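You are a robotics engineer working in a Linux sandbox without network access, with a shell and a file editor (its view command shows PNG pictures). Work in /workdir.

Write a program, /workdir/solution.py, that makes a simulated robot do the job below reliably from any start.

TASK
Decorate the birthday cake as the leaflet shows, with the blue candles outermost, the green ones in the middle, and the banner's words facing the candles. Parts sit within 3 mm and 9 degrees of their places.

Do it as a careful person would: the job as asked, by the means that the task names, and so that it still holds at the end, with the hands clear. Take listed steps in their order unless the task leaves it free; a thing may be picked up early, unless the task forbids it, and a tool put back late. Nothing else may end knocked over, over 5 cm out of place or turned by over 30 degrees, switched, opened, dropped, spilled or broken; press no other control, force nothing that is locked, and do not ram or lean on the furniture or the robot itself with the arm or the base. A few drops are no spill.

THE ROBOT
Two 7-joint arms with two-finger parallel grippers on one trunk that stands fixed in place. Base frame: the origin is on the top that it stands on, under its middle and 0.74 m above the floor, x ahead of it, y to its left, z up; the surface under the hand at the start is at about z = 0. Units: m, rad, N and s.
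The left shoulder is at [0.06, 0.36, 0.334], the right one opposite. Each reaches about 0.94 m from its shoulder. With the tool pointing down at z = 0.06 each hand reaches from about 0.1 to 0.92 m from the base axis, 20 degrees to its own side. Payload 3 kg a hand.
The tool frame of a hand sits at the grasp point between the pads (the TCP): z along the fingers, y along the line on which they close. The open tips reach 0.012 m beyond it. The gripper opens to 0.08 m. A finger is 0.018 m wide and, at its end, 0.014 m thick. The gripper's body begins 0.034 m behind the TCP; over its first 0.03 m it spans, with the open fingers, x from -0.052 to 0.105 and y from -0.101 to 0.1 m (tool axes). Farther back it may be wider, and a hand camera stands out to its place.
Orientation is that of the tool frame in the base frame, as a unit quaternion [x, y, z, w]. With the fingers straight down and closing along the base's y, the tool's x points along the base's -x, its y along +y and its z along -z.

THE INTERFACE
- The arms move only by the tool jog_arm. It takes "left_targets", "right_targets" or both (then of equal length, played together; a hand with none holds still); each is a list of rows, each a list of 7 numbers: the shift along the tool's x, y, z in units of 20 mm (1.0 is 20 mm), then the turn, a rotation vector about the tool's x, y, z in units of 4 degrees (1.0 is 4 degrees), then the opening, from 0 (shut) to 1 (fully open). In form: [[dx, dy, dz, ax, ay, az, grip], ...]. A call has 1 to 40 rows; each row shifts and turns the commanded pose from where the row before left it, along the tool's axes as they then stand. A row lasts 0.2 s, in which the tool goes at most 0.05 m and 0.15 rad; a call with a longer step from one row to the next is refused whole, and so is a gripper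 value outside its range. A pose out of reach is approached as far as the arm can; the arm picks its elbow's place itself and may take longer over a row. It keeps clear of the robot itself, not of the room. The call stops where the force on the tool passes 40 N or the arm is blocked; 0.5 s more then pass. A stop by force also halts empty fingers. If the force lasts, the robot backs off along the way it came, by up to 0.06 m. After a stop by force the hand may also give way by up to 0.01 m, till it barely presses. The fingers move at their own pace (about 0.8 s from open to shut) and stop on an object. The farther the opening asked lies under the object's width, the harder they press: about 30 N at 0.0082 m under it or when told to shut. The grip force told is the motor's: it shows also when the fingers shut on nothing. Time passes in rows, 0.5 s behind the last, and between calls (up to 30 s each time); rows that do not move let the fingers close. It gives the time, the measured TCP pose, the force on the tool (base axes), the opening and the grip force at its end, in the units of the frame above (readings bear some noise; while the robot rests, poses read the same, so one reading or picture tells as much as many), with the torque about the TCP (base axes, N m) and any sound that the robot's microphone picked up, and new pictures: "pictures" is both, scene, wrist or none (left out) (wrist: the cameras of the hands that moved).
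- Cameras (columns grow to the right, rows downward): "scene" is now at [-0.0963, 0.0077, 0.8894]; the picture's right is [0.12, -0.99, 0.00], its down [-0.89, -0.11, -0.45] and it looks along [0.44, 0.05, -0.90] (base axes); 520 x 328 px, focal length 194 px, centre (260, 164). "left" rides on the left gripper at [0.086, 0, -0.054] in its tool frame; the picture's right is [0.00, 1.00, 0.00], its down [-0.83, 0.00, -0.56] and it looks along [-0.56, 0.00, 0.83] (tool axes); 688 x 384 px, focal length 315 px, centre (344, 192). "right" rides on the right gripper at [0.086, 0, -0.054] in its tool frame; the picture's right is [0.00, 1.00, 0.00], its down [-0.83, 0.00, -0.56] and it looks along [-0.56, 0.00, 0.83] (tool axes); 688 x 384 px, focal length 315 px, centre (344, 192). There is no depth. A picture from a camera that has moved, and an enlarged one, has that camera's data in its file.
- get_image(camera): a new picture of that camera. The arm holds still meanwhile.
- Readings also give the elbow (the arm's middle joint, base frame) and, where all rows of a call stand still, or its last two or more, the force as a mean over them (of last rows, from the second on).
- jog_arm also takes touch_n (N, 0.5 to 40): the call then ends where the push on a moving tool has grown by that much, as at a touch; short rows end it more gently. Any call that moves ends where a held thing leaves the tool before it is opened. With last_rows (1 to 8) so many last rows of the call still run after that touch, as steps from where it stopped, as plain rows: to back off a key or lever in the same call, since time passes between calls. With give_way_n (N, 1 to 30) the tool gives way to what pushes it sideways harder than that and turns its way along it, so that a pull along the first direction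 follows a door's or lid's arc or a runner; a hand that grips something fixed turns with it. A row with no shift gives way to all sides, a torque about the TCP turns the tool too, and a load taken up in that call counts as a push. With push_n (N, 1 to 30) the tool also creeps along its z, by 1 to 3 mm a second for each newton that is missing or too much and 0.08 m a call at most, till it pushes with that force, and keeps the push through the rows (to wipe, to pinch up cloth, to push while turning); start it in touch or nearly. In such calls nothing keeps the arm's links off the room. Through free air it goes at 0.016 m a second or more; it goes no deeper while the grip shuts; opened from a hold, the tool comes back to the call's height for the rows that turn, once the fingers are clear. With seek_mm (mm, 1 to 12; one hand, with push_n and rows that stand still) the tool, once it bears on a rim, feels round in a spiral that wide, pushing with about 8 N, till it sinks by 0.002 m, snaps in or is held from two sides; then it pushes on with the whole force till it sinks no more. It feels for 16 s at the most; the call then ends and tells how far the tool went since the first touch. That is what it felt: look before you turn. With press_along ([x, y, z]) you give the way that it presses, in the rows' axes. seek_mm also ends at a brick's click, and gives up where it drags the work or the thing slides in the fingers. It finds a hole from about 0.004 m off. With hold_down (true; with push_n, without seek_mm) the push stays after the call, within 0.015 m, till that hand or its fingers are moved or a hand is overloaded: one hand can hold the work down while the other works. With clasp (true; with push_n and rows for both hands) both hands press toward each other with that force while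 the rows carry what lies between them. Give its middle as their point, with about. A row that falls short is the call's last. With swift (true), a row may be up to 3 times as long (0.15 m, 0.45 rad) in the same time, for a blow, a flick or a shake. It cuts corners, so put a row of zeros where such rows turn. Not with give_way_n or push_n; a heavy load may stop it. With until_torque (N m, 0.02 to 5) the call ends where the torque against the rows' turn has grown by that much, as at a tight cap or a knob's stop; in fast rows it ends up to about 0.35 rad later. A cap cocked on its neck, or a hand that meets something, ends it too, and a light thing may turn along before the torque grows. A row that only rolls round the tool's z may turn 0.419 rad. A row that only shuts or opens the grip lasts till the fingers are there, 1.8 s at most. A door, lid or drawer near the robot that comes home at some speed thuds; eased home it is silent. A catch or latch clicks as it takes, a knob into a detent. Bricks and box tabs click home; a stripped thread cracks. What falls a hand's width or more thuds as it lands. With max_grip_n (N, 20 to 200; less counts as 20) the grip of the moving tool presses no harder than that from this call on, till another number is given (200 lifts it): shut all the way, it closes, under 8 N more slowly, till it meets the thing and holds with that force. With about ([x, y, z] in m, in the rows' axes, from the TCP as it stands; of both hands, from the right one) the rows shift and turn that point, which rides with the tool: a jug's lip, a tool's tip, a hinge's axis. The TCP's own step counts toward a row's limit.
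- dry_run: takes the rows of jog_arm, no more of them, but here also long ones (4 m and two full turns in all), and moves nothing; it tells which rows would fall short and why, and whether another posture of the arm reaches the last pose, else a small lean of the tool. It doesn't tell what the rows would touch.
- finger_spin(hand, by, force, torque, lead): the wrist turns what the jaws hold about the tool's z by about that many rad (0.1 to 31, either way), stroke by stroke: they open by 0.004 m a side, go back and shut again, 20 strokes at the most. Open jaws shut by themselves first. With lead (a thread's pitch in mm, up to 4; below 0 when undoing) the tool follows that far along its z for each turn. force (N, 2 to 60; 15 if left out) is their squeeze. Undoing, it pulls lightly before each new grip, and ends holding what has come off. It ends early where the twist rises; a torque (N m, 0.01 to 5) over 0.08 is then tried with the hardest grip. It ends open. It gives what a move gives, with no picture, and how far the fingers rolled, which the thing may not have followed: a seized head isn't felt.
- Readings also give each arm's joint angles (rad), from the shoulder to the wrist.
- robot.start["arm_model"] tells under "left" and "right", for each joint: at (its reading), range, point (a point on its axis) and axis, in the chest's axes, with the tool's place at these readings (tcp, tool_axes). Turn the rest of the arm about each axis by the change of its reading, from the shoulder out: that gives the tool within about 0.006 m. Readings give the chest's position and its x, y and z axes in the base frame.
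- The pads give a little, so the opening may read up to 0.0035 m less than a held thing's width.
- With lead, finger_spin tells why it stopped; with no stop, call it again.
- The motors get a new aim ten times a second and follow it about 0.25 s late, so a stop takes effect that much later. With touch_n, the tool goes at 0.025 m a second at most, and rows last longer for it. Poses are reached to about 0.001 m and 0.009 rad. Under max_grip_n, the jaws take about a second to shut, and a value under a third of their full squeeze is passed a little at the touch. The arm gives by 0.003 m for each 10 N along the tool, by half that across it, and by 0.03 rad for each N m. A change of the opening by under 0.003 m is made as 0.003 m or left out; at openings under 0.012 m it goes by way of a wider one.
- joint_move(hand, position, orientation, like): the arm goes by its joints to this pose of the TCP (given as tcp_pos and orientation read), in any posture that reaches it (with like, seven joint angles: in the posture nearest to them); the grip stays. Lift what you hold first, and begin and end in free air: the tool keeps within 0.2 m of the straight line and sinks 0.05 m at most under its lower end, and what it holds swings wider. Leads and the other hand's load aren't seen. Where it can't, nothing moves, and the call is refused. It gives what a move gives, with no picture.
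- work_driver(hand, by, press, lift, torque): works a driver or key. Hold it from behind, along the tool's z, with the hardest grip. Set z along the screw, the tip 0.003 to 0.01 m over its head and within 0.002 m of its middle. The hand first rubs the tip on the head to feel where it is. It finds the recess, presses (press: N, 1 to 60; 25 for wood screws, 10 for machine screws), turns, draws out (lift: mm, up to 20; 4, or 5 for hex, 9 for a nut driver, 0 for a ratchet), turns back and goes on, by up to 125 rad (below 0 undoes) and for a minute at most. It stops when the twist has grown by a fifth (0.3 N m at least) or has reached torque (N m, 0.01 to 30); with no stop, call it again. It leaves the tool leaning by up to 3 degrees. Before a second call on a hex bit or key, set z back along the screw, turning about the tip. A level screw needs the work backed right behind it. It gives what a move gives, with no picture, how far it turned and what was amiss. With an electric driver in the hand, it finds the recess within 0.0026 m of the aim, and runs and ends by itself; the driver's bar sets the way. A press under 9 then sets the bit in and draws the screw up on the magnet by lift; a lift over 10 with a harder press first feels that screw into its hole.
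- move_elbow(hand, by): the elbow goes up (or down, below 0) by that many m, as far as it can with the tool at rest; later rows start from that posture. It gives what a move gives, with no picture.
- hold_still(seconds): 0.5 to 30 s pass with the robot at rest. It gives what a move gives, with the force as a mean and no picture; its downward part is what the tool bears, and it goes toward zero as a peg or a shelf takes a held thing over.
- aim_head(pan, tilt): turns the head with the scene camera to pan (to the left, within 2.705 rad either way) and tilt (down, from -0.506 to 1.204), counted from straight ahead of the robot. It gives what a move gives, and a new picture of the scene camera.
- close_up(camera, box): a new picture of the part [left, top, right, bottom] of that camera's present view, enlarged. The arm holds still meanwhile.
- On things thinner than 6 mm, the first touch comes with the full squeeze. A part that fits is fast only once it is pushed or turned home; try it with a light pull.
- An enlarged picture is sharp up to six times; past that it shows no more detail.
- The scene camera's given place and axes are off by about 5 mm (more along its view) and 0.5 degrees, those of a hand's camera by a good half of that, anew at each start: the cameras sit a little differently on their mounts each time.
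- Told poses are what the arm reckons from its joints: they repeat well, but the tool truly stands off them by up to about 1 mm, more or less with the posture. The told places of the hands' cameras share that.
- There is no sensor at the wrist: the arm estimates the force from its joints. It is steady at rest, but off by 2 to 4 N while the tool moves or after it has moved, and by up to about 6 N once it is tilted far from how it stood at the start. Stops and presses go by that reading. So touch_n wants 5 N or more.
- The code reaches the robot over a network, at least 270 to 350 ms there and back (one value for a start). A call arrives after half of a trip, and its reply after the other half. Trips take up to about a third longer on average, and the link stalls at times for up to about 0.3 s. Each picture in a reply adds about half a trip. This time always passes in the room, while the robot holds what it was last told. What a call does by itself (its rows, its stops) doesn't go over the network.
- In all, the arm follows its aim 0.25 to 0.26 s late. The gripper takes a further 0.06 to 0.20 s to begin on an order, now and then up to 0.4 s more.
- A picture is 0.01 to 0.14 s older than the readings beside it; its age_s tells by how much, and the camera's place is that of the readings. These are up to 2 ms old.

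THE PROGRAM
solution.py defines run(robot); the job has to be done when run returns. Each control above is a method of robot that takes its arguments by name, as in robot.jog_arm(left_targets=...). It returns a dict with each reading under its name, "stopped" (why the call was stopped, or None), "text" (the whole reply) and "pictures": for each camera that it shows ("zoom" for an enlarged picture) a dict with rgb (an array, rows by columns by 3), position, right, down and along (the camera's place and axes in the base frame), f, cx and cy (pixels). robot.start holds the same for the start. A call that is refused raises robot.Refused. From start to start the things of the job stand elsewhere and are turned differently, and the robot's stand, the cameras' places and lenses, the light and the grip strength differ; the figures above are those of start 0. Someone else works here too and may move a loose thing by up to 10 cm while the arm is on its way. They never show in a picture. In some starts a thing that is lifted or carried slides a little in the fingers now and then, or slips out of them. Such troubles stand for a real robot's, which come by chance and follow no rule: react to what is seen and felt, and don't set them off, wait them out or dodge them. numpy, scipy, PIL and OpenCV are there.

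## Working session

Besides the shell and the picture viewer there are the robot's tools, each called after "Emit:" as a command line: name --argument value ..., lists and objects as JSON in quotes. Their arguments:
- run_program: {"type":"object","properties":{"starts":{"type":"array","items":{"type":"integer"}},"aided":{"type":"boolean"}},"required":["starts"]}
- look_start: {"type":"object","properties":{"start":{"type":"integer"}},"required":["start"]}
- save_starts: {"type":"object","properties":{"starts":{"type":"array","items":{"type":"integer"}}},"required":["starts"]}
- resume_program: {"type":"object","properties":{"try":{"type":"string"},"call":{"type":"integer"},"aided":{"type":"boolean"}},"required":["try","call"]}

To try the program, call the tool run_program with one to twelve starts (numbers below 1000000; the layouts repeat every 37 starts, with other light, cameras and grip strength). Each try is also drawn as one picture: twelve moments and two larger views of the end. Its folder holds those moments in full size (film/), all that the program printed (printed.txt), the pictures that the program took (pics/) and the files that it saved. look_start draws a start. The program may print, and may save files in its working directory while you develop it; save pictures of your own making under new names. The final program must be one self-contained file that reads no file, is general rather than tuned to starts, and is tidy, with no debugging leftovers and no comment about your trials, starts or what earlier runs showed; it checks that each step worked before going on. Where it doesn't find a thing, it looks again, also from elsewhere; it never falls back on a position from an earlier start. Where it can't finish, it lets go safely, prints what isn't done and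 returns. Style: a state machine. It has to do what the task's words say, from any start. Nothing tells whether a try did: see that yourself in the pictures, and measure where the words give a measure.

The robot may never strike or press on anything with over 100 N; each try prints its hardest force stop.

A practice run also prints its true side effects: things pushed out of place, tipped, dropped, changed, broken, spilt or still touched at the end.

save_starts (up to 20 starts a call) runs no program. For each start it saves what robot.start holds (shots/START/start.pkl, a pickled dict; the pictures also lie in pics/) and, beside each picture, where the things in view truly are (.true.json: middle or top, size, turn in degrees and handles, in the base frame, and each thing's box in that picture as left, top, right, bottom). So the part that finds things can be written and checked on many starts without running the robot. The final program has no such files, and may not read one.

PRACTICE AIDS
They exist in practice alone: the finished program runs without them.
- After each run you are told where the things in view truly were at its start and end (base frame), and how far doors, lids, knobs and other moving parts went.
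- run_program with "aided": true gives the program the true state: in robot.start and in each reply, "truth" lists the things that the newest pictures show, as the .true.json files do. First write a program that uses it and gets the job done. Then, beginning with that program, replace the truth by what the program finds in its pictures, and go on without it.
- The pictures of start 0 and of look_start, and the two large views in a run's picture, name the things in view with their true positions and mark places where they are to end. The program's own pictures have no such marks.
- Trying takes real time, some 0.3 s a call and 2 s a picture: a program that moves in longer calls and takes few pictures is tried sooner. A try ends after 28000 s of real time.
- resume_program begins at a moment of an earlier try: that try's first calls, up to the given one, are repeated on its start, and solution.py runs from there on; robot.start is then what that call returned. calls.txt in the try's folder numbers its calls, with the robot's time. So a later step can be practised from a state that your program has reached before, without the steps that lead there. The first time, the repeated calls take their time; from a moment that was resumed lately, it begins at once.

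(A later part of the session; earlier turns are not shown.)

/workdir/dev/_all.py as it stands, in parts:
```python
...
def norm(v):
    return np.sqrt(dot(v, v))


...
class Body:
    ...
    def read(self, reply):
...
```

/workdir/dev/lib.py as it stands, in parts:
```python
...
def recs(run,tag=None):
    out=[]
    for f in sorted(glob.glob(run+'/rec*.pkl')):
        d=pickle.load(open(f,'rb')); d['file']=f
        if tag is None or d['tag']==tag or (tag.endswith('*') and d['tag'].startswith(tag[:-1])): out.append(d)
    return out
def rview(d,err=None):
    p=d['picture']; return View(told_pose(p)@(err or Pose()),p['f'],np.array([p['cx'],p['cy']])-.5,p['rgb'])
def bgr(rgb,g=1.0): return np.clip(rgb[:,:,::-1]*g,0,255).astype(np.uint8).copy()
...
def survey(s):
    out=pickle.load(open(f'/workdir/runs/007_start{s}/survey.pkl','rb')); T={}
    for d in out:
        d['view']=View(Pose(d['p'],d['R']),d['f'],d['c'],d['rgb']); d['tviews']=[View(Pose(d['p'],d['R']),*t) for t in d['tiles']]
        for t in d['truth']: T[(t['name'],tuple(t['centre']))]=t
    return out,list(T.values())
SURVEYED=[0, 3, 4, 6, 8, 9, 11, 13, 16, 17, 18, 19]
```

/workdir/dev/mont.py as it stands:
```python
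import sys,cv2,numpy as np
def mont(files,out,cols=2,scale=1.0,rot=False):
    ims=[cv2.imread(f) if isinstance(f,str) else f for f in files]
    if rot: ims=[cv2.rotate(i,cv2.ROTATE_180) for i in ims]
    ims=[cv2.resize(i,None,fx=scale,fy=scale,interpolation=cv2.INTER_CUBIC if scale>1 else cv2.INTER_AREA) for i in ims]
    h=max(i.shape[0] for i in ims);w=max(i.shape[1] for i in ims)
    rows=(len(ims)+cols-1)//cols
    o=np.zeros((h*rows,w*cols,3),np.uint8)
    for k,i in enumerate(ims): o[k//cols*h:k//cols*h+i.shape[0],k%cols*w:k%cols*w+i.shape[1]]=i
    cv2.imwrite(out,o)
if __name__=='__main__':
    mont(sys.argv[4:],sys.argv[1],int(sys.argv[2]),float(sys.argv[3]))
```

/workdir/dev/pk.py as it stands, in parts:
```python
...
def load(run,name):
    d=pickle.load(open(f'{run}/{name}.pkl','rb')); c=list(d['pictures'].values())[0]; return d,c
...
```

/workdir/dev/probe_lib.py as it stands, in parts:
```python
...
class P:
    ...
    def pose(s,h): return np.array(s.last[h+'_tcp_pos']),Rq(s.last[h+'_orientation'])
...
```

```bash
cd /workdir; cat src/e_fit.py; cat dev/lib.py dev/rec.py dev/p5.py
```

```text
# ---------------------------------------------------------------- shapes, and finding them in pictures

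class Solid:
    """A convex piece. Its slack tells how far the real outline may stray from it."""

    def __init__(self, corners, slack=0.0):
        self.corners, self.slack = MM * np.asarray(corners, float), MM * slack
        self.hull = ConvexHull(self.corners)
        self.planes = np.unique(self.hull.equations.round(7), axis=0)
        self.middle = self.corners.mean(0)
        self.radius = norm(self.corners - self.middle).max()

    def edge_samples(self, step):
        """Points on the edges, with their direction, the two faces' normals and the length they stand for."""
        face, k = grid(np.arange(len(self.hull.simplices)), np.arange(3))
        other = self.hull.neighbors[face, k]
        first, second = self.hull.equations[face, :3], self.hull.equations[other, :3]
        start, end = (self.corners[self.hull.simplices[face, (k + i) % 3]] for i in (1, 2))
        counts = np.ceil(norm(end - start) / step).astype(int) * (face < other) * (dot(first, second) < 0.9999)
        edge = np.repeat(np.arange(len(face)), counts)
        share = (np.arange(len(edge)) - (np.cumsum(counts) - counts)[edge] + 0.5) / counts[edge]
        run = (end - start)[edge]
        return start[edge] + share[:, None] * run, unit(run), first[edge], second[edge], norm(run) / counts[edge]

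    def depths(self, points):
        return points @ self.planes[:, :3].T + self.planes[:, 3]

    def hides(self, points, eye, margin):
        sight = unit(points - eye)
        hidden = norm(np.cross(self.middle - eye, sight)) < self.radius + 2 * abs(margin)
        here, there = self.depths(points[hidden]) - margin, self.depths(eye) - margin
        share = here / (here - there + 1e-12)
        enter, leave = np.where(there < here, share, 0), np.where(there < here, 1, share)
        hidden[hidden] = enter.max(1, initial=0) < leave.min(1, initial=1)
        return hidden


def lathe(*profile, at=(0, 0), slack=0.0, sides=24):
    """A round piece from pairs of radius and height, in millimetres."""
    rings = [radius * heading(circle(sides)) + (*at, height) for radius, height in profile]
    return Solid(np.concatenate(rings), slack)


def block(low, high, slack=0.0):
    return Solid(np.stack(grid(*zip(low, high)), -1), slack)


@dataclass
class Outline:
    """The visible outline of a shape in one view, as points in the shape's frame."""
    points: np.ndarray
    normals: np.ndarray  # in the picture
    lengths: np.ndarray  # in the picture, in millimetres at the shape
    slack: np.ndarray


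class Shape:
    def __init__(self, *solids, step=MM):
        self.solids, self.step = solids, step
        self.corners = np.concatenate([solid.corners for solid in solids])
        self.middle = (self.corners.min(0) + self.corners.max(0)) / 2

    @cached_property
    def edges(self):
        pieces = []
        for solid in self.solids:
            samples = solid.edge_samples(self.step)
            free = np.all([(other.depths(samples[0]).max(1) > 0.1 * MM) | (other is solid)
                           for other in self.solids], axis=0)
            pieces.append([column[free] for column in samples] + [np.full(free.sum(), solid.slack)])
        return [np.concatenate(column) for column in zip(*pieces)]

    def hides(self, points, eye, margin):
        return np.any([solid.hides(points, eye, margin) for solid in self.solids], axis=0)

    def outline(self, pose, view):
        points, runs, first, second, lengths, slack = self.edges
        eye = pose.inverse().at(*view.pose.p)
        keep = np.nonzero(dot(first, points - eye) * dot(second, points - eye) < 0)[0]
        keep = keep[~self.hides(points[keep], eye, -0.1 * MM)]
        keep = keep[view.shows(pose.to_world(points[keep]))]
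        pixels, ahead = (view.project(pose.to_world(points[keep] + by * runs[keep])) for by in (0, 0.1 * MM))
        seen = norm(ahead - pixels) / (0.1 * MM * view.scale_at(pose.at(*self.middle)))
        normals = unit(ahead - pixels)[:, ::-1] * (1, -1)
        return Outline(points[keep], normals, seen * lengths[keep] / MM, slack[keep])


class Freedom:
    """The ways in which a pose may be off: shifts, and turns about a pivot, each of its usual size."""

    def __init__(self, pivot, shifts=(), turns=()):
        self.pivot = pivot
        self.twists = np.array([[*v, 0, 0, 0] for v in shifts] + [[0, 0, 0, *v] for v in turns])

    def apply(self, pose, amounts):
        twist = amounts @ self.twists
        spin = rotation(twist[..., 3:])
        return Pose(self.pivot + twist[..., :3] + spin @ (pose.p - self.pivot), spin @ pose.R)


@dataclass
class Fit:
    pose: Pose
    support: list  # for each view, the share of the outline that lies on edges
    seen: list  # for each view, the visible outline's length in millimetres
    shifts: np.ndarray  # for each view, how far the shape lay off in the picture, in pixels
    strain: float  # the distance from the expected pose, in units of the freedom

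    @property
    def quality(self):
        return np.dot(self.support, self.seen) / max(sum(self.seen), 1e-6)


def search_pose(shape, pose, freedom, views, rng, count=1200):
    """The amounts of the freedom, and the shifts of the views, that lay the outline closest to edges."""
    ways = len(freedom.twists)
    middle = pose.at(*shape.middle)
    best = np.zeros((1, ways + 2 * len(views)))
    spread = np.eye(best.shape[1])
    for blur in MM * np.array([1.8, 1.3, 0.9, 0.6, 0.45]):
        trials = best[rng.integers(len(best), size=count)] + rng.normal(size=(count, len(spread))) @ spread
        trials[:len(best)] = best
        poses = freedom.apply(pose, trials[:, :ways])
        score = -0.8 * dot(trials, trials)
        for i, view in enumerate(views):
            outline, scale = shape.outline(poses[0], view), view.scale_at(middle)
            every = slice(None, None, len(outline.points) // 110 + 1)
            shifts = trials[:, None, ways + 2 * i:ways + 2 * i + 2] * view.doubt * scale
            pixels = np.rint(view.project(poses.to_world(outline.points[every])) + shifts).astype(int)
            u, v = np.moveaxis(np.clip(pixels, 0, view.size - 1), -1, 0)
            bins = np.rint(np.arctan2(*outline.normals[every].T[::-1]) / np.pi * EDGE_BINS).astype(int) % EDGE_BINS
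            width = np.maximum(np.hypot(blur, outline.slack[every]) * scale, 1.5)
            near = 1 / (1 + (view.edge_distance[bins, v, u] / width) ** 2)
            score += near @ outline.lengths[every] * every.step
        best = trials[np.argsort(-score)[:count // 40]]
        spread = 0.5 * (best - best.mean(0)) / np.sqrt(len(best))
        spread = np.linalg.cholesky(spread.T @ spread + 0.03 ** 2 * np.eye(best.shape[1])).T
        count = max(count // 2, 600)
    return best[0]


def edge_offsets(view, pixels, normals, width):
    """How far along its normal each outline point lies from the likeliest edge; NaN without one."""
    steps = np.arange(-np.ceil(3 * width.max()) - 1, np.ceil(3 * width.max()) + 2)
    tensor = view.sample(view.tensor, pixels[:, None] + steps[:, None] * normals[:, None])
    nx, ny = normals.T[..., None]
    across = np.maximum(tensor[..., 0] * nx * nx + 2 * tensor[..., 1] * nx * ny + tensor[..., 2] * ny * ny, 1e-6)
    strength = np.sqrt(across)
    before, here, after = strength[:, :-2], strength[:, 1:-1], strength[:, 2:]
    is_edge = (here > before) & (here >= after) & (here > 3.8)
    is_edge &= (across > 0.7 * (tensor[..., 0] + tensor[..., 2]))[:, 1:-1]
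    offsets = steps[1:-1] + 0.5 * (before - after) / np.minimum(before - 2 * here + after, -1e-6)
    merit = np.where(is_edge, np.log(np.minimum(here, 40)) - 0.5 * (offsets / width[:, None]) ** 2, -np.inf)
    choice = np.arange(len(pixels)), merit.argmax(1)
    return np.where(is_edge[choice], offsets[choice], np.nan)


def fit_pose(shape, pose, freedom, views, rng, count=1200):
    """The pose, within the freedom, at which the shape's outline follows the edges in the views."""
    ways = len(freedom.twists)
    middle = pose.at(*shape.middle)
    scales = np.array([view.scale_at(middle) for view in views])
    steps = scales * [view.doubt for view in views]
    amounts = search_pose(shape, pose, freedom, views, rng, count)
    for blur in MM * np.array([0.8, 0.6, 0.4, 0.3, 0.2, 0.2]):
        poses = freedom.apply(pose, amounts[:ways] + 1e-3 * np.eye(ways + 1, ways, -1))
        shifts = amounts[ways:].reshape(-1, 2) * steps[:, None]
        normal, pull = np.eye(len(amounts)), -amounts
        support, seen = np.zeros((2, len(views)))
        for i, view in enumerate(views):
            outline = shape.outline(poses[0], view)
            if not len(outline.points):
                continue
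            pixels = view.project(poses.to_world(outline.points))
            width = np.maximum(np.hypot(blur, outline.slack) * scales[i], 1.0)
            offsets = edge_offsets(view, pixels[0] + shifts[i], outline.normals, width)
            trust = np.nan_to_num(np.maximum(1 - (offsets / (3 * width)) ** 2, 0) ** 2)
            slopes = np.zeros((len(offsets), len(amounts)))
            slopes[:, :ways] = dot(pixels[1:] - pixels[0], outline.normals).T / 1e-3
            slopes[:, ways + 2 * i:ways + 2 * i + 2] = outline.normals * steps[i]
            weighted = slopes.T * trust * outline.lengths / (2 * width ** 2)
            normal, pull = normal + weighted @ slopes, pull + weighted @ np.nan_to_num(offsets)
            seen[i] = outline.lengths.sum()
            support[i] = trust @ outline.lengths / seen[i]
        amounts = amounts + np.linalg.solve(normal, pull)
    shifts = amounts[ways:].reshape(-1, 2) * steps[:, None]
    return Fit(freedom.apply(pose, amounts[:ways]), support, seen, shifts, norm(amounts))


def pad_quarter(side, across, along):
    """One quarter of an open finger's pad, between its crossed grooves."""
    rim = [(8.75, 4.25), (8.15, 6.5), (6.5, 8.15), (4.25, 8.75)] if along > 0 else [(8.75, 8.75)]
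    return Solid([(across * x, side * y, 3.25 + along * z) for y, groove in ((40, 2.1), (42, 0), (46, 0))
                  for x, z in rim + [(groove, 8.75), (groove, groove), (8.75, groove)]])


OPEN_PADS = Shape(*map(pad_quarter, *grid((1, -1), (1, -1), (1, -1))), step=0.5 * MM)


def calibrate_camera(body, hand, rng):
    """Finds how a hand's camera sits on its mount, from the pads of its open fingers."""
    views = [body.picture(hand, box) for box in ((140, 260, 260, 384), (428, 260, 548, 384))]
    for view in views:
        view.pose, view.doubt = CAMERA_MOUNT, 0.0
    freedom = Freedom(CAMERA_MOUNT.p, MM * (CAMERA_MOUNT.R * (1.8, 1.8, 4)).T, [0.25 * DEG * CAMERA_MOUNT.z])
    fit = fit_pose(OPEN_PADS, Pose(), freedom, views, rng, 3000)
    body.mount_error[hand] = CAMERA_MOUNT.inverse() @ fit.pose.inverse() @ CAMERA_MOUNT
    return fit.quality > 0.45


import glob,os
_src=''.join(open(f).read() for f in sorted(glob.glob('/workdir/src/*.py')))
open('/workdir/dev/_all.py','w').write(_src)
exec(compile(_src,'/workdir/dev/_all.py','exec'))
import pickle,json,time
np.set_printoptions(suppress=True,linewidth=170,precision=4)
import sys; sys.path.insert(0,'/workdir/dev')
from mont import mont
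def recs(run,tag=None):
    out=[]
    for f in sorted(glob.glob(run+'/rec*.pkl')):
        d=pickle.load(open(f,'rb')); d['file']=f
        if tag is None or d['tag']==tag or (tag.endswith('*') and d['tag'].startswith(tag[:-1])): out.append(d)
    return out
def rview(d,err=None):
    p=d['picture']; return View(told_pose(p)@(err or Pose()),p['f'],np.array([p['cx'],p['cy']])-.5,p['rgb'])
def bgr(rgb,g=1.0): return np.clip(rgb[:,:,::-1]*g,0,255).astype(np.uint8).copy()
def pview(run,name):
    d=pickle.load(open(f'{run}/{name}.pkl','rb')); p=list(d['pictures'].values())[0]
    return View(told_pose(p),p['f'],np.array([p['cx'],p['cy']])-.5,p['rgb']),{t['name']:t for t in d['truth']}
def draw(im,view,shape,pose,shift=0,col=(0,255,0)):
    o=shape.outline(pose,view)
    for u,v in view.project(pose.to_world(o.points))+shift: cv2.circle(im,(int(u*8),int(v*8)),8,col,-1,cv2.LINE_AA,3)
    return im
def edge_image(view):
    return view.edge_distance.min(0)==0
def told_pose(picture):
    axes = np.stack([picture["right"], picture["down"], picture["along"]], -1)
    return Pose(picture["position"], Rotation.from_matrix(axes).as_matrix())


def survey(s):
    out=pickle.load(open(f'/workdir/runs/007_start{s}/survey.pkl','rb')); T={}
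    for d in out:
        d['view']=View(Pose(d['p'],d['R']),d['f'],d['c'],d['rgb']); d['tviews']=[View(Pose(d['p'],d['R']),*t) for t in d['tiles']]
        for t in d['truth']: T[(t['name'],tuple(t['centre']))]=t
    return out,list(T.values())
SURVEYED=[0, 3, 4, 6, 8, 9, 11, 13, 16, 17, 18, 19]
import pickle,time
class Spy:
    """passes calls on to the robot; keeps the truth and counts calls"""
    def __init__(s,robot): s.r=robot; s.start=robot.start; s.Refused=robot.Refused; s.truth=robot.start.get('truth',[]); s.calls=0; s.time=0; s.last=None
    def __getattr__(s,name):
        f=getattr(s.r,name)
        def call(**k):
            s.calls+=1; r=f(**k); s.truth=r.get('truth',s.truth); s.time=r.get('time',s.time); s.last=r; return r
        return call
rng=np.random.default_rng(0)
def run(robot):
    robot=Spy(robot); b=Body(robot); out=[]
    for h in HANDS: b.jog(h,b.aim[h].shifted(UP*(.44-b.aim[h].p[2])))
    sp=Space(np.array([-.5,-.52,0]),np.array([.735,1.2,1.2]))
    sp.drums+=[(0.06,.36,.09,.3),(0.06,-.36,.09,.3),(-.1,0,.07,1.)]
    sp.boxes+=[(Pose(),np.array([.4,-2,0]),np.array([1,2,.28])),(Pose(),np.array([.2,-2,0]),np.array([1,2,.17]))]
    for h,y in (('left',.4),('right',-.37),('left',.02)):
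        n=200; X=np.array([.38,y,0])
        cam=Pose(np.array([.36,y,.56])+.015*rng.normal(size=(n,3)),turn(EY,-rng.uniform(0,12,n)*DEG)@turn(UP,rng.normal(size=n)*5*DEG)@np.array([[0,1,0],[1,0,0],[0,0,-1.]]))
        T=cam@CAMERA_MOUNT.inverse()
        o=OTHER[h]; s=sp.with_arm(o,b.q[o],.08)
        for p in postures(s,h,[T],.08,0.,b.q[h],least=.02):
            r=find_route(s,h,b.q[h],p.q[0],.08,NO_BALLS,rng)
            if r:
                for q in r: b.joint_move(h,q)
                break
        else: print('no way',h,y)
        if y!=.02: ok=calibrate_camera(b,h,rng); print(h,ok,np.round(b.mount_error[h].p/MM,1))
        v=b.picture(h); d=dict(hand=h,p=v.pose.p,R=v.pose.R,f=v.f,c=v.centre,rgb=v.rgb,q=dict(b.q),truth=list(robot.truth),tiles=[])
        if h=='left':
            for box in ((100,0,444,192),(244,0,588,192),(100,150,444,342),(244,150,588,342)):
                v=b.picture(h,box); d['tiles'].append((v.f,v.centre,v.rgb)); d['truth']+=robot.truth
        out.append(d)
    pickle.dump(out,open('survey.pkl','wb'))
```

View /workdir/start0/pics/000_scene.png

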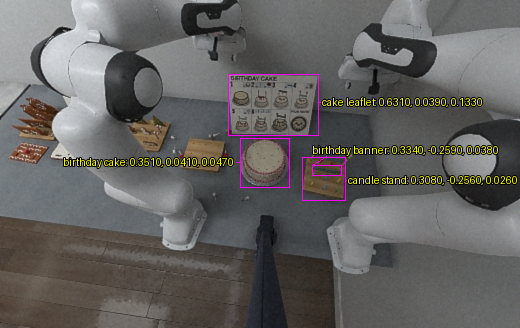

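```bash
cd /workdir; ls v | head -80; ls shots runs; ls shots/3 shots/3/pics; python -c "
import json
d=json.load(open('shots/3/pics/000_scene.true.json'))
d=d if isinstance(d,list) else d.get('things',d)
for t in d: print({k:v for k,v in t.items() if k!='box'})
"
```

```text
a.png
b.png
c.png
runs:
002_start1
003_start1
004_start1
005_start13
005_start2
005_start8
006_start2
007_start0
007_start11
007_start13
007_start16
007_start17
007_start18
007_start19
007_start3
007_start4
007_start6
007_start8
007_start9

shots:
0
1
10
11
12
13
14
15
16
17
18
19
2
3
4
5
6
7
8
9
shots/3:
pics
start.pkl

shots/3/pics:
000_left.json
000_left.png
000_left.true.json
000_right.json
000_right.png
000_right.true.json
000_scene.json
000_scene.png
000_scene.true.json
{'name': 'birthday cake', 'centre': [0.302, 0.108, 0.047], 'size': [0.25, 0.25, 0.094], 'yaw': 95.0, 'tilt': 0, 'foot_top_z': [0.0, 0.094]}
{'name': 'sugar rose', 'centre': [0.229, 0.314, 0.02], 'size': [0.029, 0.029, 0.042], 'yaw': -104.0, 'tilt': 143, 'foot_top_z': [-0.007, 0.047]}
{'name': 'candle holder', 'centre': [0.59, 0.365, 0.008], 'size': [0.022, 0.022, 0.037], 'yaw': 14.0, 'tilt': 69, 'foot_top_z': [-0.011, 0.027]}
{'name': 'candle holder', 'centre': [0.62, 0.275, 0.012], 'size': [0.022, 0.022, 0.037], 'yaw': -23.0, 'tilt': 108, 'foot_top_z': [-0.006, 0.03]}
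{'name': 'striped banner post', 'centre': [0.425, -0.155, 0.081], 'size': [0.012, 0.012, 0.15], 'yaw': -76.0, 'tilt': 2, 'foot_top_z': [0.006, 0.156]}
{'name': 'striped banner post', 'centre': [0.46, -0.302, 0.081], 'size': [0.012, 0.012, 0.15], 'yaw': -76.0, 'tilt': 2, 'foot_top_z': [0.006, 0.156]}
{'name': 'birthday banner', 'centre': [0.402, -0.239, 0.038], 'size': [0.134, 0.014, 0.028], 'yaw': -76.0, 'tilt': 0, 'foot_top_z': [0.024, 0.052]}
{'name': 'gold star', 'centre': [0.438, -0.202, 0.048], 'size': [0.032, 0.012, 0.038], 'yaw': -76.0, 'tilt': 0, 'foot_top_z': [0.029, 0.067]}
{'name': 'gold star', 'centre': [0.451, -0.256, 0.048], 'size': [0.032, 0.012, 0.038], 'yaw': -76.0, 'tilt': 0, 'foot_top_z': [0.029, 0.067]}
{'name': 'candle stand', 'centre': [0.377, -0.246, 0.026], 'size': [0.19, 0.18, 0.051], 'yaw': -76.0, 'tilt': 0, 'foot_top_z': [0.0, 0.051]}
{'name': 'cake leaflet', 'centre': [0.629, 0.016, 0.133], 'size': [0.42, 0.193, 0.265], 'yaw': -90.0, 'tilt': 0, 'foot_top_z': [0.0, 0.265]}
```

```bash
cd /workdir; cat dev/mont.py; cat > dev/t_s0.py <<'E'
exec(open('/workdir/dev/lib.py').read())
ims=[]
for s in (3,8):
    out,T=survey(s)
    ims+=[bgr(d['view'].rgb) for d in out]
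    print(s,[(d['hand'],d['view'].pose.p.round(2)) for d in out])
cv2.imwrite('v/a.png',np.vstack([np.hstack([ims[i],ims[i+3]]) for i in range(3)]))
E
python dev/t_s0.py
```

```text
import sys,cv2,numpy as np
def mont(files,out,cols=2,scale=1.0,rot=False):
    ims=[cv2.imread(f) if isinstance(f,str) else f for f in files]
    if rot: ims=[cv2.rotate(i,cv2.ROTATE_180) for i in ims]
    ims=[cv2.resize(i,None,fx=scale,fy=scale,interpolation=cv2.INTER_CUBIC if scale>1 else cv2.INTER_AREA) for i in ims]
    h=max(i.shape[0] for i in ims);w=max(i.shape[1] for i in ims)
    rows=(len(ims)+cols-1)//cols
    o=np.zeros((h*rows,w*cols,3),np.uint8)
    for k,i in enumerate(ims): o[k//cols*h:k//cols*h+i.shape[0],k%cols*w:k%cols*w+i.shape[1]]=i
    cv2.imwrite(out,o)
if __name__=='__main__':
    mont(sys.argv[4:],sys.argv[1],int(sys.argv[2]),float(sys.argv[3]))
3 [('left', array([0.4 , 0.41, 0.54])), ('right', array([ 0.35, -0.4 ,  0.53])), ('left', array([0.35, 0.03, 0.55]))]
8 [('left', array([0.36, 0.34, 0.57])), ('right', array([ 0.35, -0.4 ,  0.54])), ('left', array([0.35, 0.03, 0.54]))]
```

View /workdir/v/a.png

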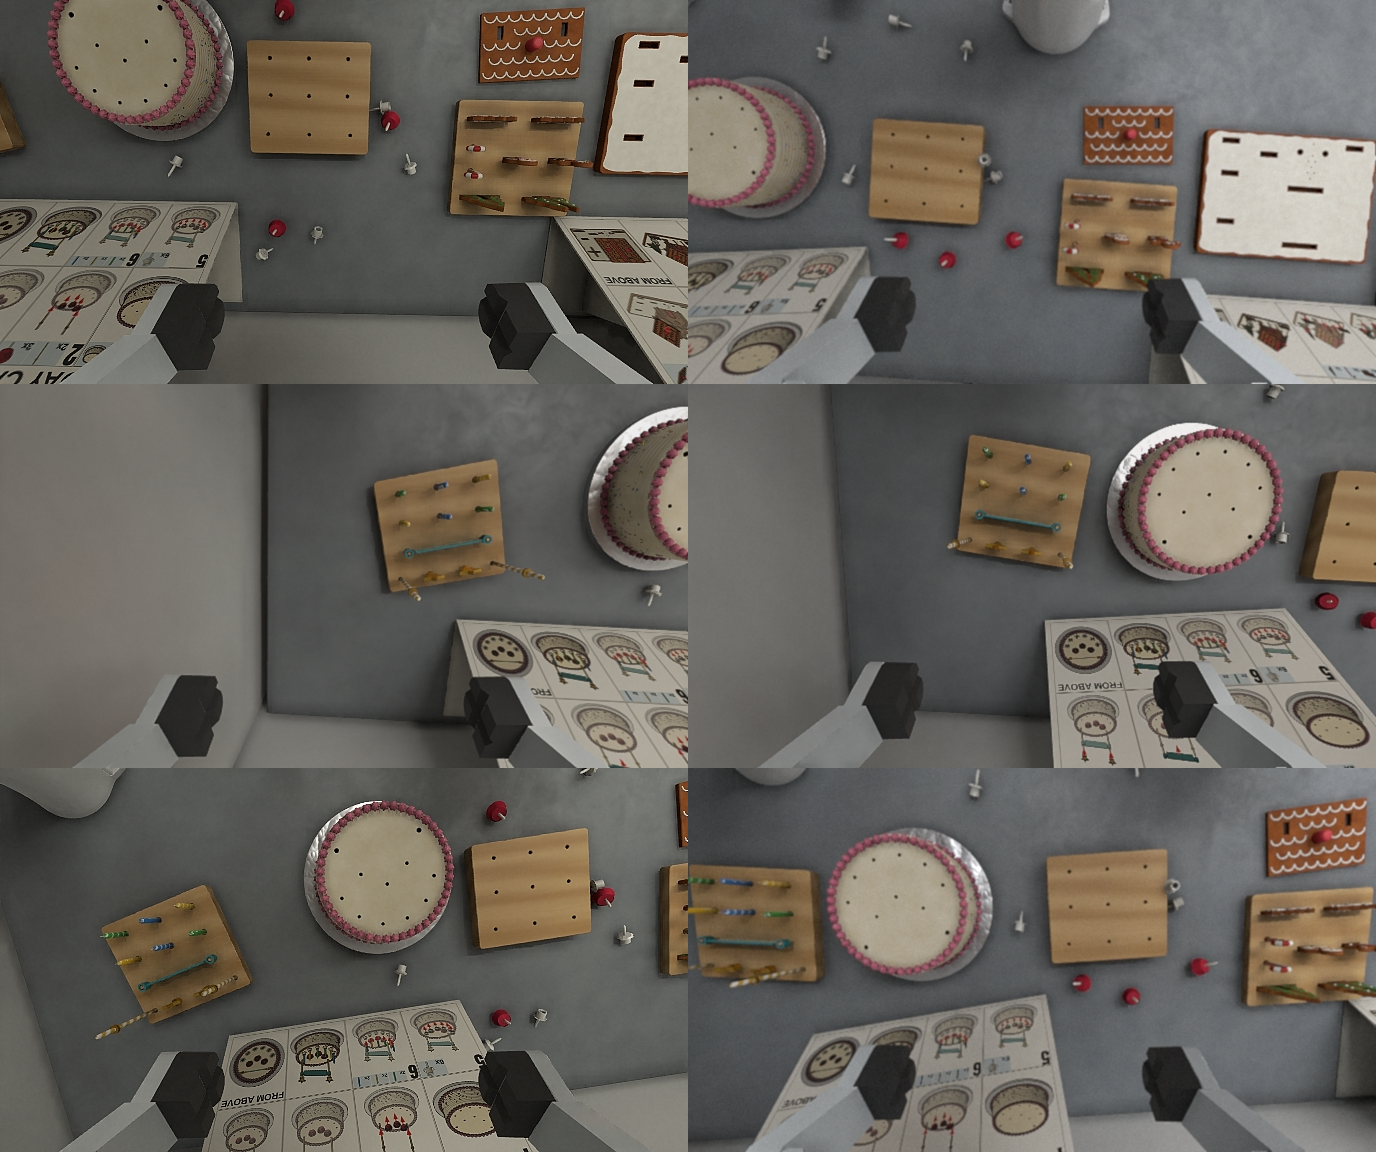

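```bash
cd /workdir; cat > dev/t_s1.py <<'E'
exec(open('/workdir/dev/lib.py').read())
COL = {"grey": (0,0), "cream": (.13,.2), "wood": (.3,.5), "pink": (.7,-.24), "red": (1.6,-.5), "brown": (.85,.7), "yellow": (.3,1.1), "teal": (-.7,-.04), "blue": (-.55,-.44), "green": (-.8,.7)}
PAL=np.array([(90,90,90),(200,240,255),(60,140,200),(200,120,255),(0,0,255),(0,40,110),(0,255,255),(200,200,0),(255,0,0),(0,200,0)],np.uint8)
ims=[]
for s in SURVEYED:
    out,T=survey(s)
    row=[]
    for d in out:
        L=np.log(cv2.GaussianBlur(d['view'].rgb.astype(np.float32),(0,0),0.7)+6)
        c=L[...,:2]-L[...,1:]
        w=np.median(c.reshape(-1,2),0); row.append(w.round(2).tolist()); c=c-w
        lab=norm(c[:,:,None]-np.array(list(COL.values()),np.float32)).argmin(-1)
        if d is out[2]: ims.append(PAL[lab])
    print(s,row)
mont(ims,'v/a.png',3,0.75)
E
python dev/t_s1.py; cat dev/t_dim.py
```

```text
0 [[0.019999999552965164, 0.009999999776482582], [0.009999999776482582, 0.019999999552965164], [-0.0, -0.0]]
3 [[0.019999999552965164, 0.07000000029802322], [0.019999999552965164, 0.05000000074505806], [-0.0, 0.05000000074505806]]
4 [[-0.03999999910593033, -0.019999999552965164], [-0.05999999865889549, -0.029999999329447746], [-0.029999999329447746, -0.009999999776482582]]
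6 [[0.0, 0.0], [0.009999999776482582, -0.0], [0.009999999776482582, 0.0]]
8 [[-0.009999999776482582, -0.009999999776482582], [0.009999999776482582, 0.019999999552965164], [-0.009999999776482582, -0.009999999776482582]]
9 [[-0.019999999552965164, -0.0], [0.019999999552965164, 0.03999999910593033], [-0.029999999329447746, -0.009999999776482582]]
11 [[-0.019999999552965164, 0.009999999776482582], [0.009999999776482582, 0.019999999552965164], [-0.03999999910593033, -0.019999999552965164]]
13 [[-0.019999999552965164, -0.029999999329447746], [-0.009999999776482582, -0.019999999552965164], [-0.019999999552965164, -0.03999999910593033]]
16 [[-0.009999999776482582, 0.019999999552965164], [-0.009999999776482582, 0.009999999776482582], [-0.029999999329447746, 0.009999999776482582]]
17 [[-0.009999999776482582, -0.0], [-0.05000000074505806, -0.009999999776482582], [-0.019999999552965164, -0.0]]
18 [[0.009999999776482582, 0.009999999776482582], [0.009999999776482582, 0.019999999552965164], [0.019999999552965164, 0.019999999552965164]]
19 [[-0.029999999329447746, -0.0], [-0.0, 0.05999999865889549], [-0.019999999552965164, 0.0]]
import sys; sys.path.insert(0,'/workdir/dev')
from lib import *
E=Pose(np.array([-0.00186212,-0.00081745,0.0055183]))
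S=flat_pose(.370,-.321,-112*DEG)
R=recs('runs/006_start2')
def hit(v,uv,y):
    c=S.inverse().at(*v.pose.p); r=v.rays(np.array(uv,float))@S.R
    return np.round((c+r*(y*MM-c[1])/r[1])/MM,1)
v=rview(R[4],E)
print('star front face')
for uv in [(428,316),(415,228),(497,176),(388,160),(362,82),(240,158),(293,212),(263,296),(347,256)]: print(uv,hit(v,uv,73))
print('sleeve');
for uv in [(235,90),(272,158),(315,54),(352,115)]: print(uv,hit(v,uv,70))
print('banner plate')
for uv in [(470,56),(523,124),(568,190),(580,208),(545,115),(590,176)]: print(uv,hit(v,uv,27.5))
print('banner sleeve')
for uv in [(538,102),(594,181),(626,58),(684,134),(515,27),(550,10),(648,158)]: print(uv,hit(v,uv,26))
cv2.imwrite('v/a.png',cv2.resize(bgr(v.rgb,1.7),None,fx=2,fy=2,interpolation=cv2.INTER_CUBIC))
v=rview(R[5],E); print('post')
P=S.at(.0755,.068,.12); n=unit((v.pose.p-P)*[1,1,0])
def hit2(uv):
    r=v.rays(np.array(uv,float)); q=v.pose.p+r*dot(P-v.pose.p,n)/dot(r,n); return np.round([dot(q-P,np.cross(UP,n))/MM,q[2]/MM],1)
for uv in [(938,140),(956,169),(988,100),(1010,125),(1096,299),(1128,272),(1116,306),(1131,293)]: print(uv,hit2(np.array(uv)-[688,0]))
```

View /workdir/v/a.png

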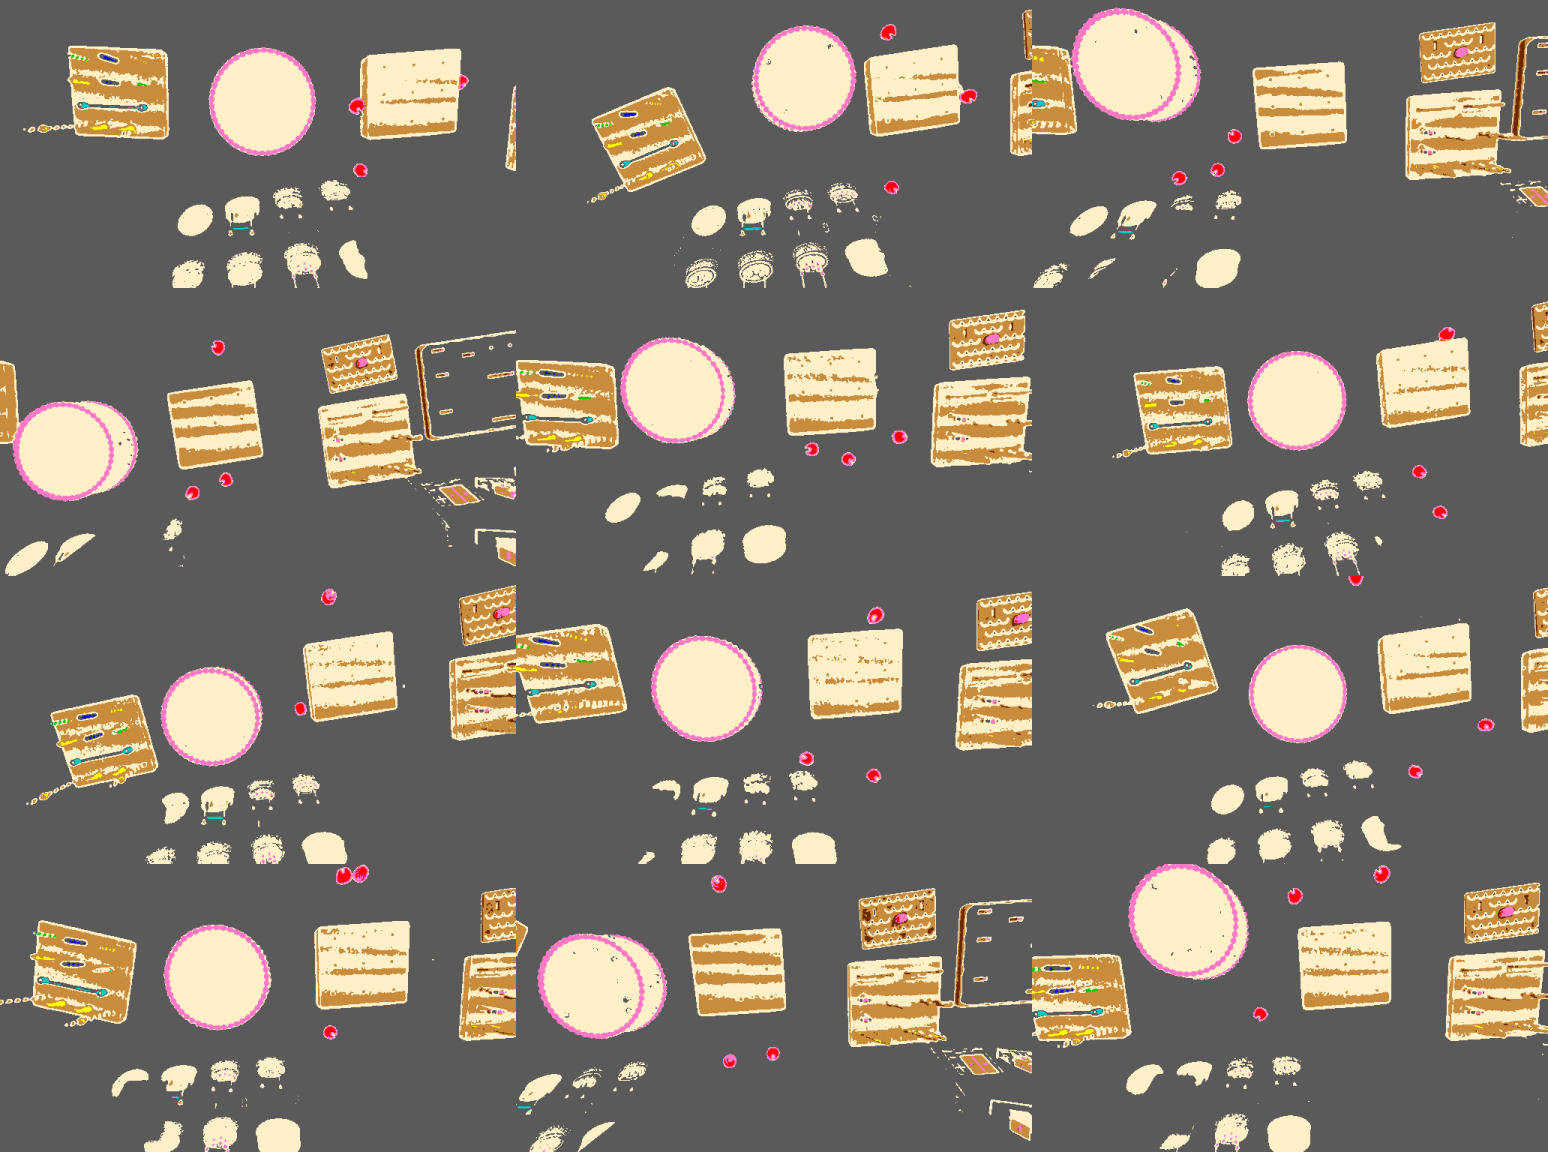

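```bash
cd /workdir; cat > dev/t_s2.py <<'E'
exec(open('/workdir/dev/lib.py').read())
from scipy.cluster.vq import kmeans2
C=[]
for s in SURVEYED:
    out,T=survey(s)
    for d in out:
        L=np.log(cv2.GaussianBlur(d['view'].rgb.astype(np.float32),(0,0),0.7)+6)
        c=L[...,:2]-L[...,1:]
        c=c-np.median(c.reshape(-1,2),0); C.append(c.reshape(-1,2))
C=np.concatenate(C)
H=np.histogram2d(C[:,1],C[:,0],bins=(250,300),range=((-1,1.5),(-1.2,1.8)))[0]
im=cv2.applyColorMap(np.uint8(np.clip(np.log1p(H)*24,0,255)),cv2.COLORMAP_INFERNO); im=cv2.resize(im,None,fx=2.5,fy=2.5,interpolation=0)
for x in np.arange(-1,1.8,.5): cv2.putText(im,'|%.1f'%x,(int((x+1.2)*250),620),0,.4,(255,255,255))
for y in np.arange(-.75,1.5,.25): cv2.putText(im,'_%.2f'%y,(0,int((y+1)*250)),0,.4,(255,255,255))
R=recs('runs/006_start2')
side=np.vstack([cv2.resize(bgr(rview(R[i]).rgb,1.6),(560,312),interpolation=cv2.INTER_AREA) for i in (4,5)]+[np.zeros((1,560,3),np.uint8)])
cv2.imwrite('v/a.png',np.hstack([im,side]))
E
python dev/t_s2.py; python dev/t_dim.py >/dev/null; python dev/t_s2.py; cat dev/t_fit.py | head -12
```

```text
import sys; sys.path.insert(0,'/workdir/dev')
from lib import *
rng=np.random.default_rng(0)
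SPIKE=lathe((.6,0),(2,3.6),(2,22.5))
HOLDER=Shape(SPIKE,lathe((8,22),(10.6,24.4),(10.6,25),slack=.5),lathe((7,24.5),(7,37)))
ROSE=Shape(SPIKE,lathe((12,22),(13.2,28),(13,34),(9,39),(3,42),slack=1.0))
ims=[]
def axis_pose(c,yaw,tilt,h):
    R=turn(UP,yaw*DEG)@turn(EY,tilt*DEG)
    return Pose(np.array(c)-R[:,2]*h,R)
for names,shape,c,tilt,h in ((('h_top','h_s'),HOLDER,[0.514, 0.323, 0.013],111,.0185),(('r_top','r_s'),ROSE,[0.169, 0.238, 0.02],143,.021)):
    views=[pview('/workdir/runs/004_start1',n)[0] for n in names]
```

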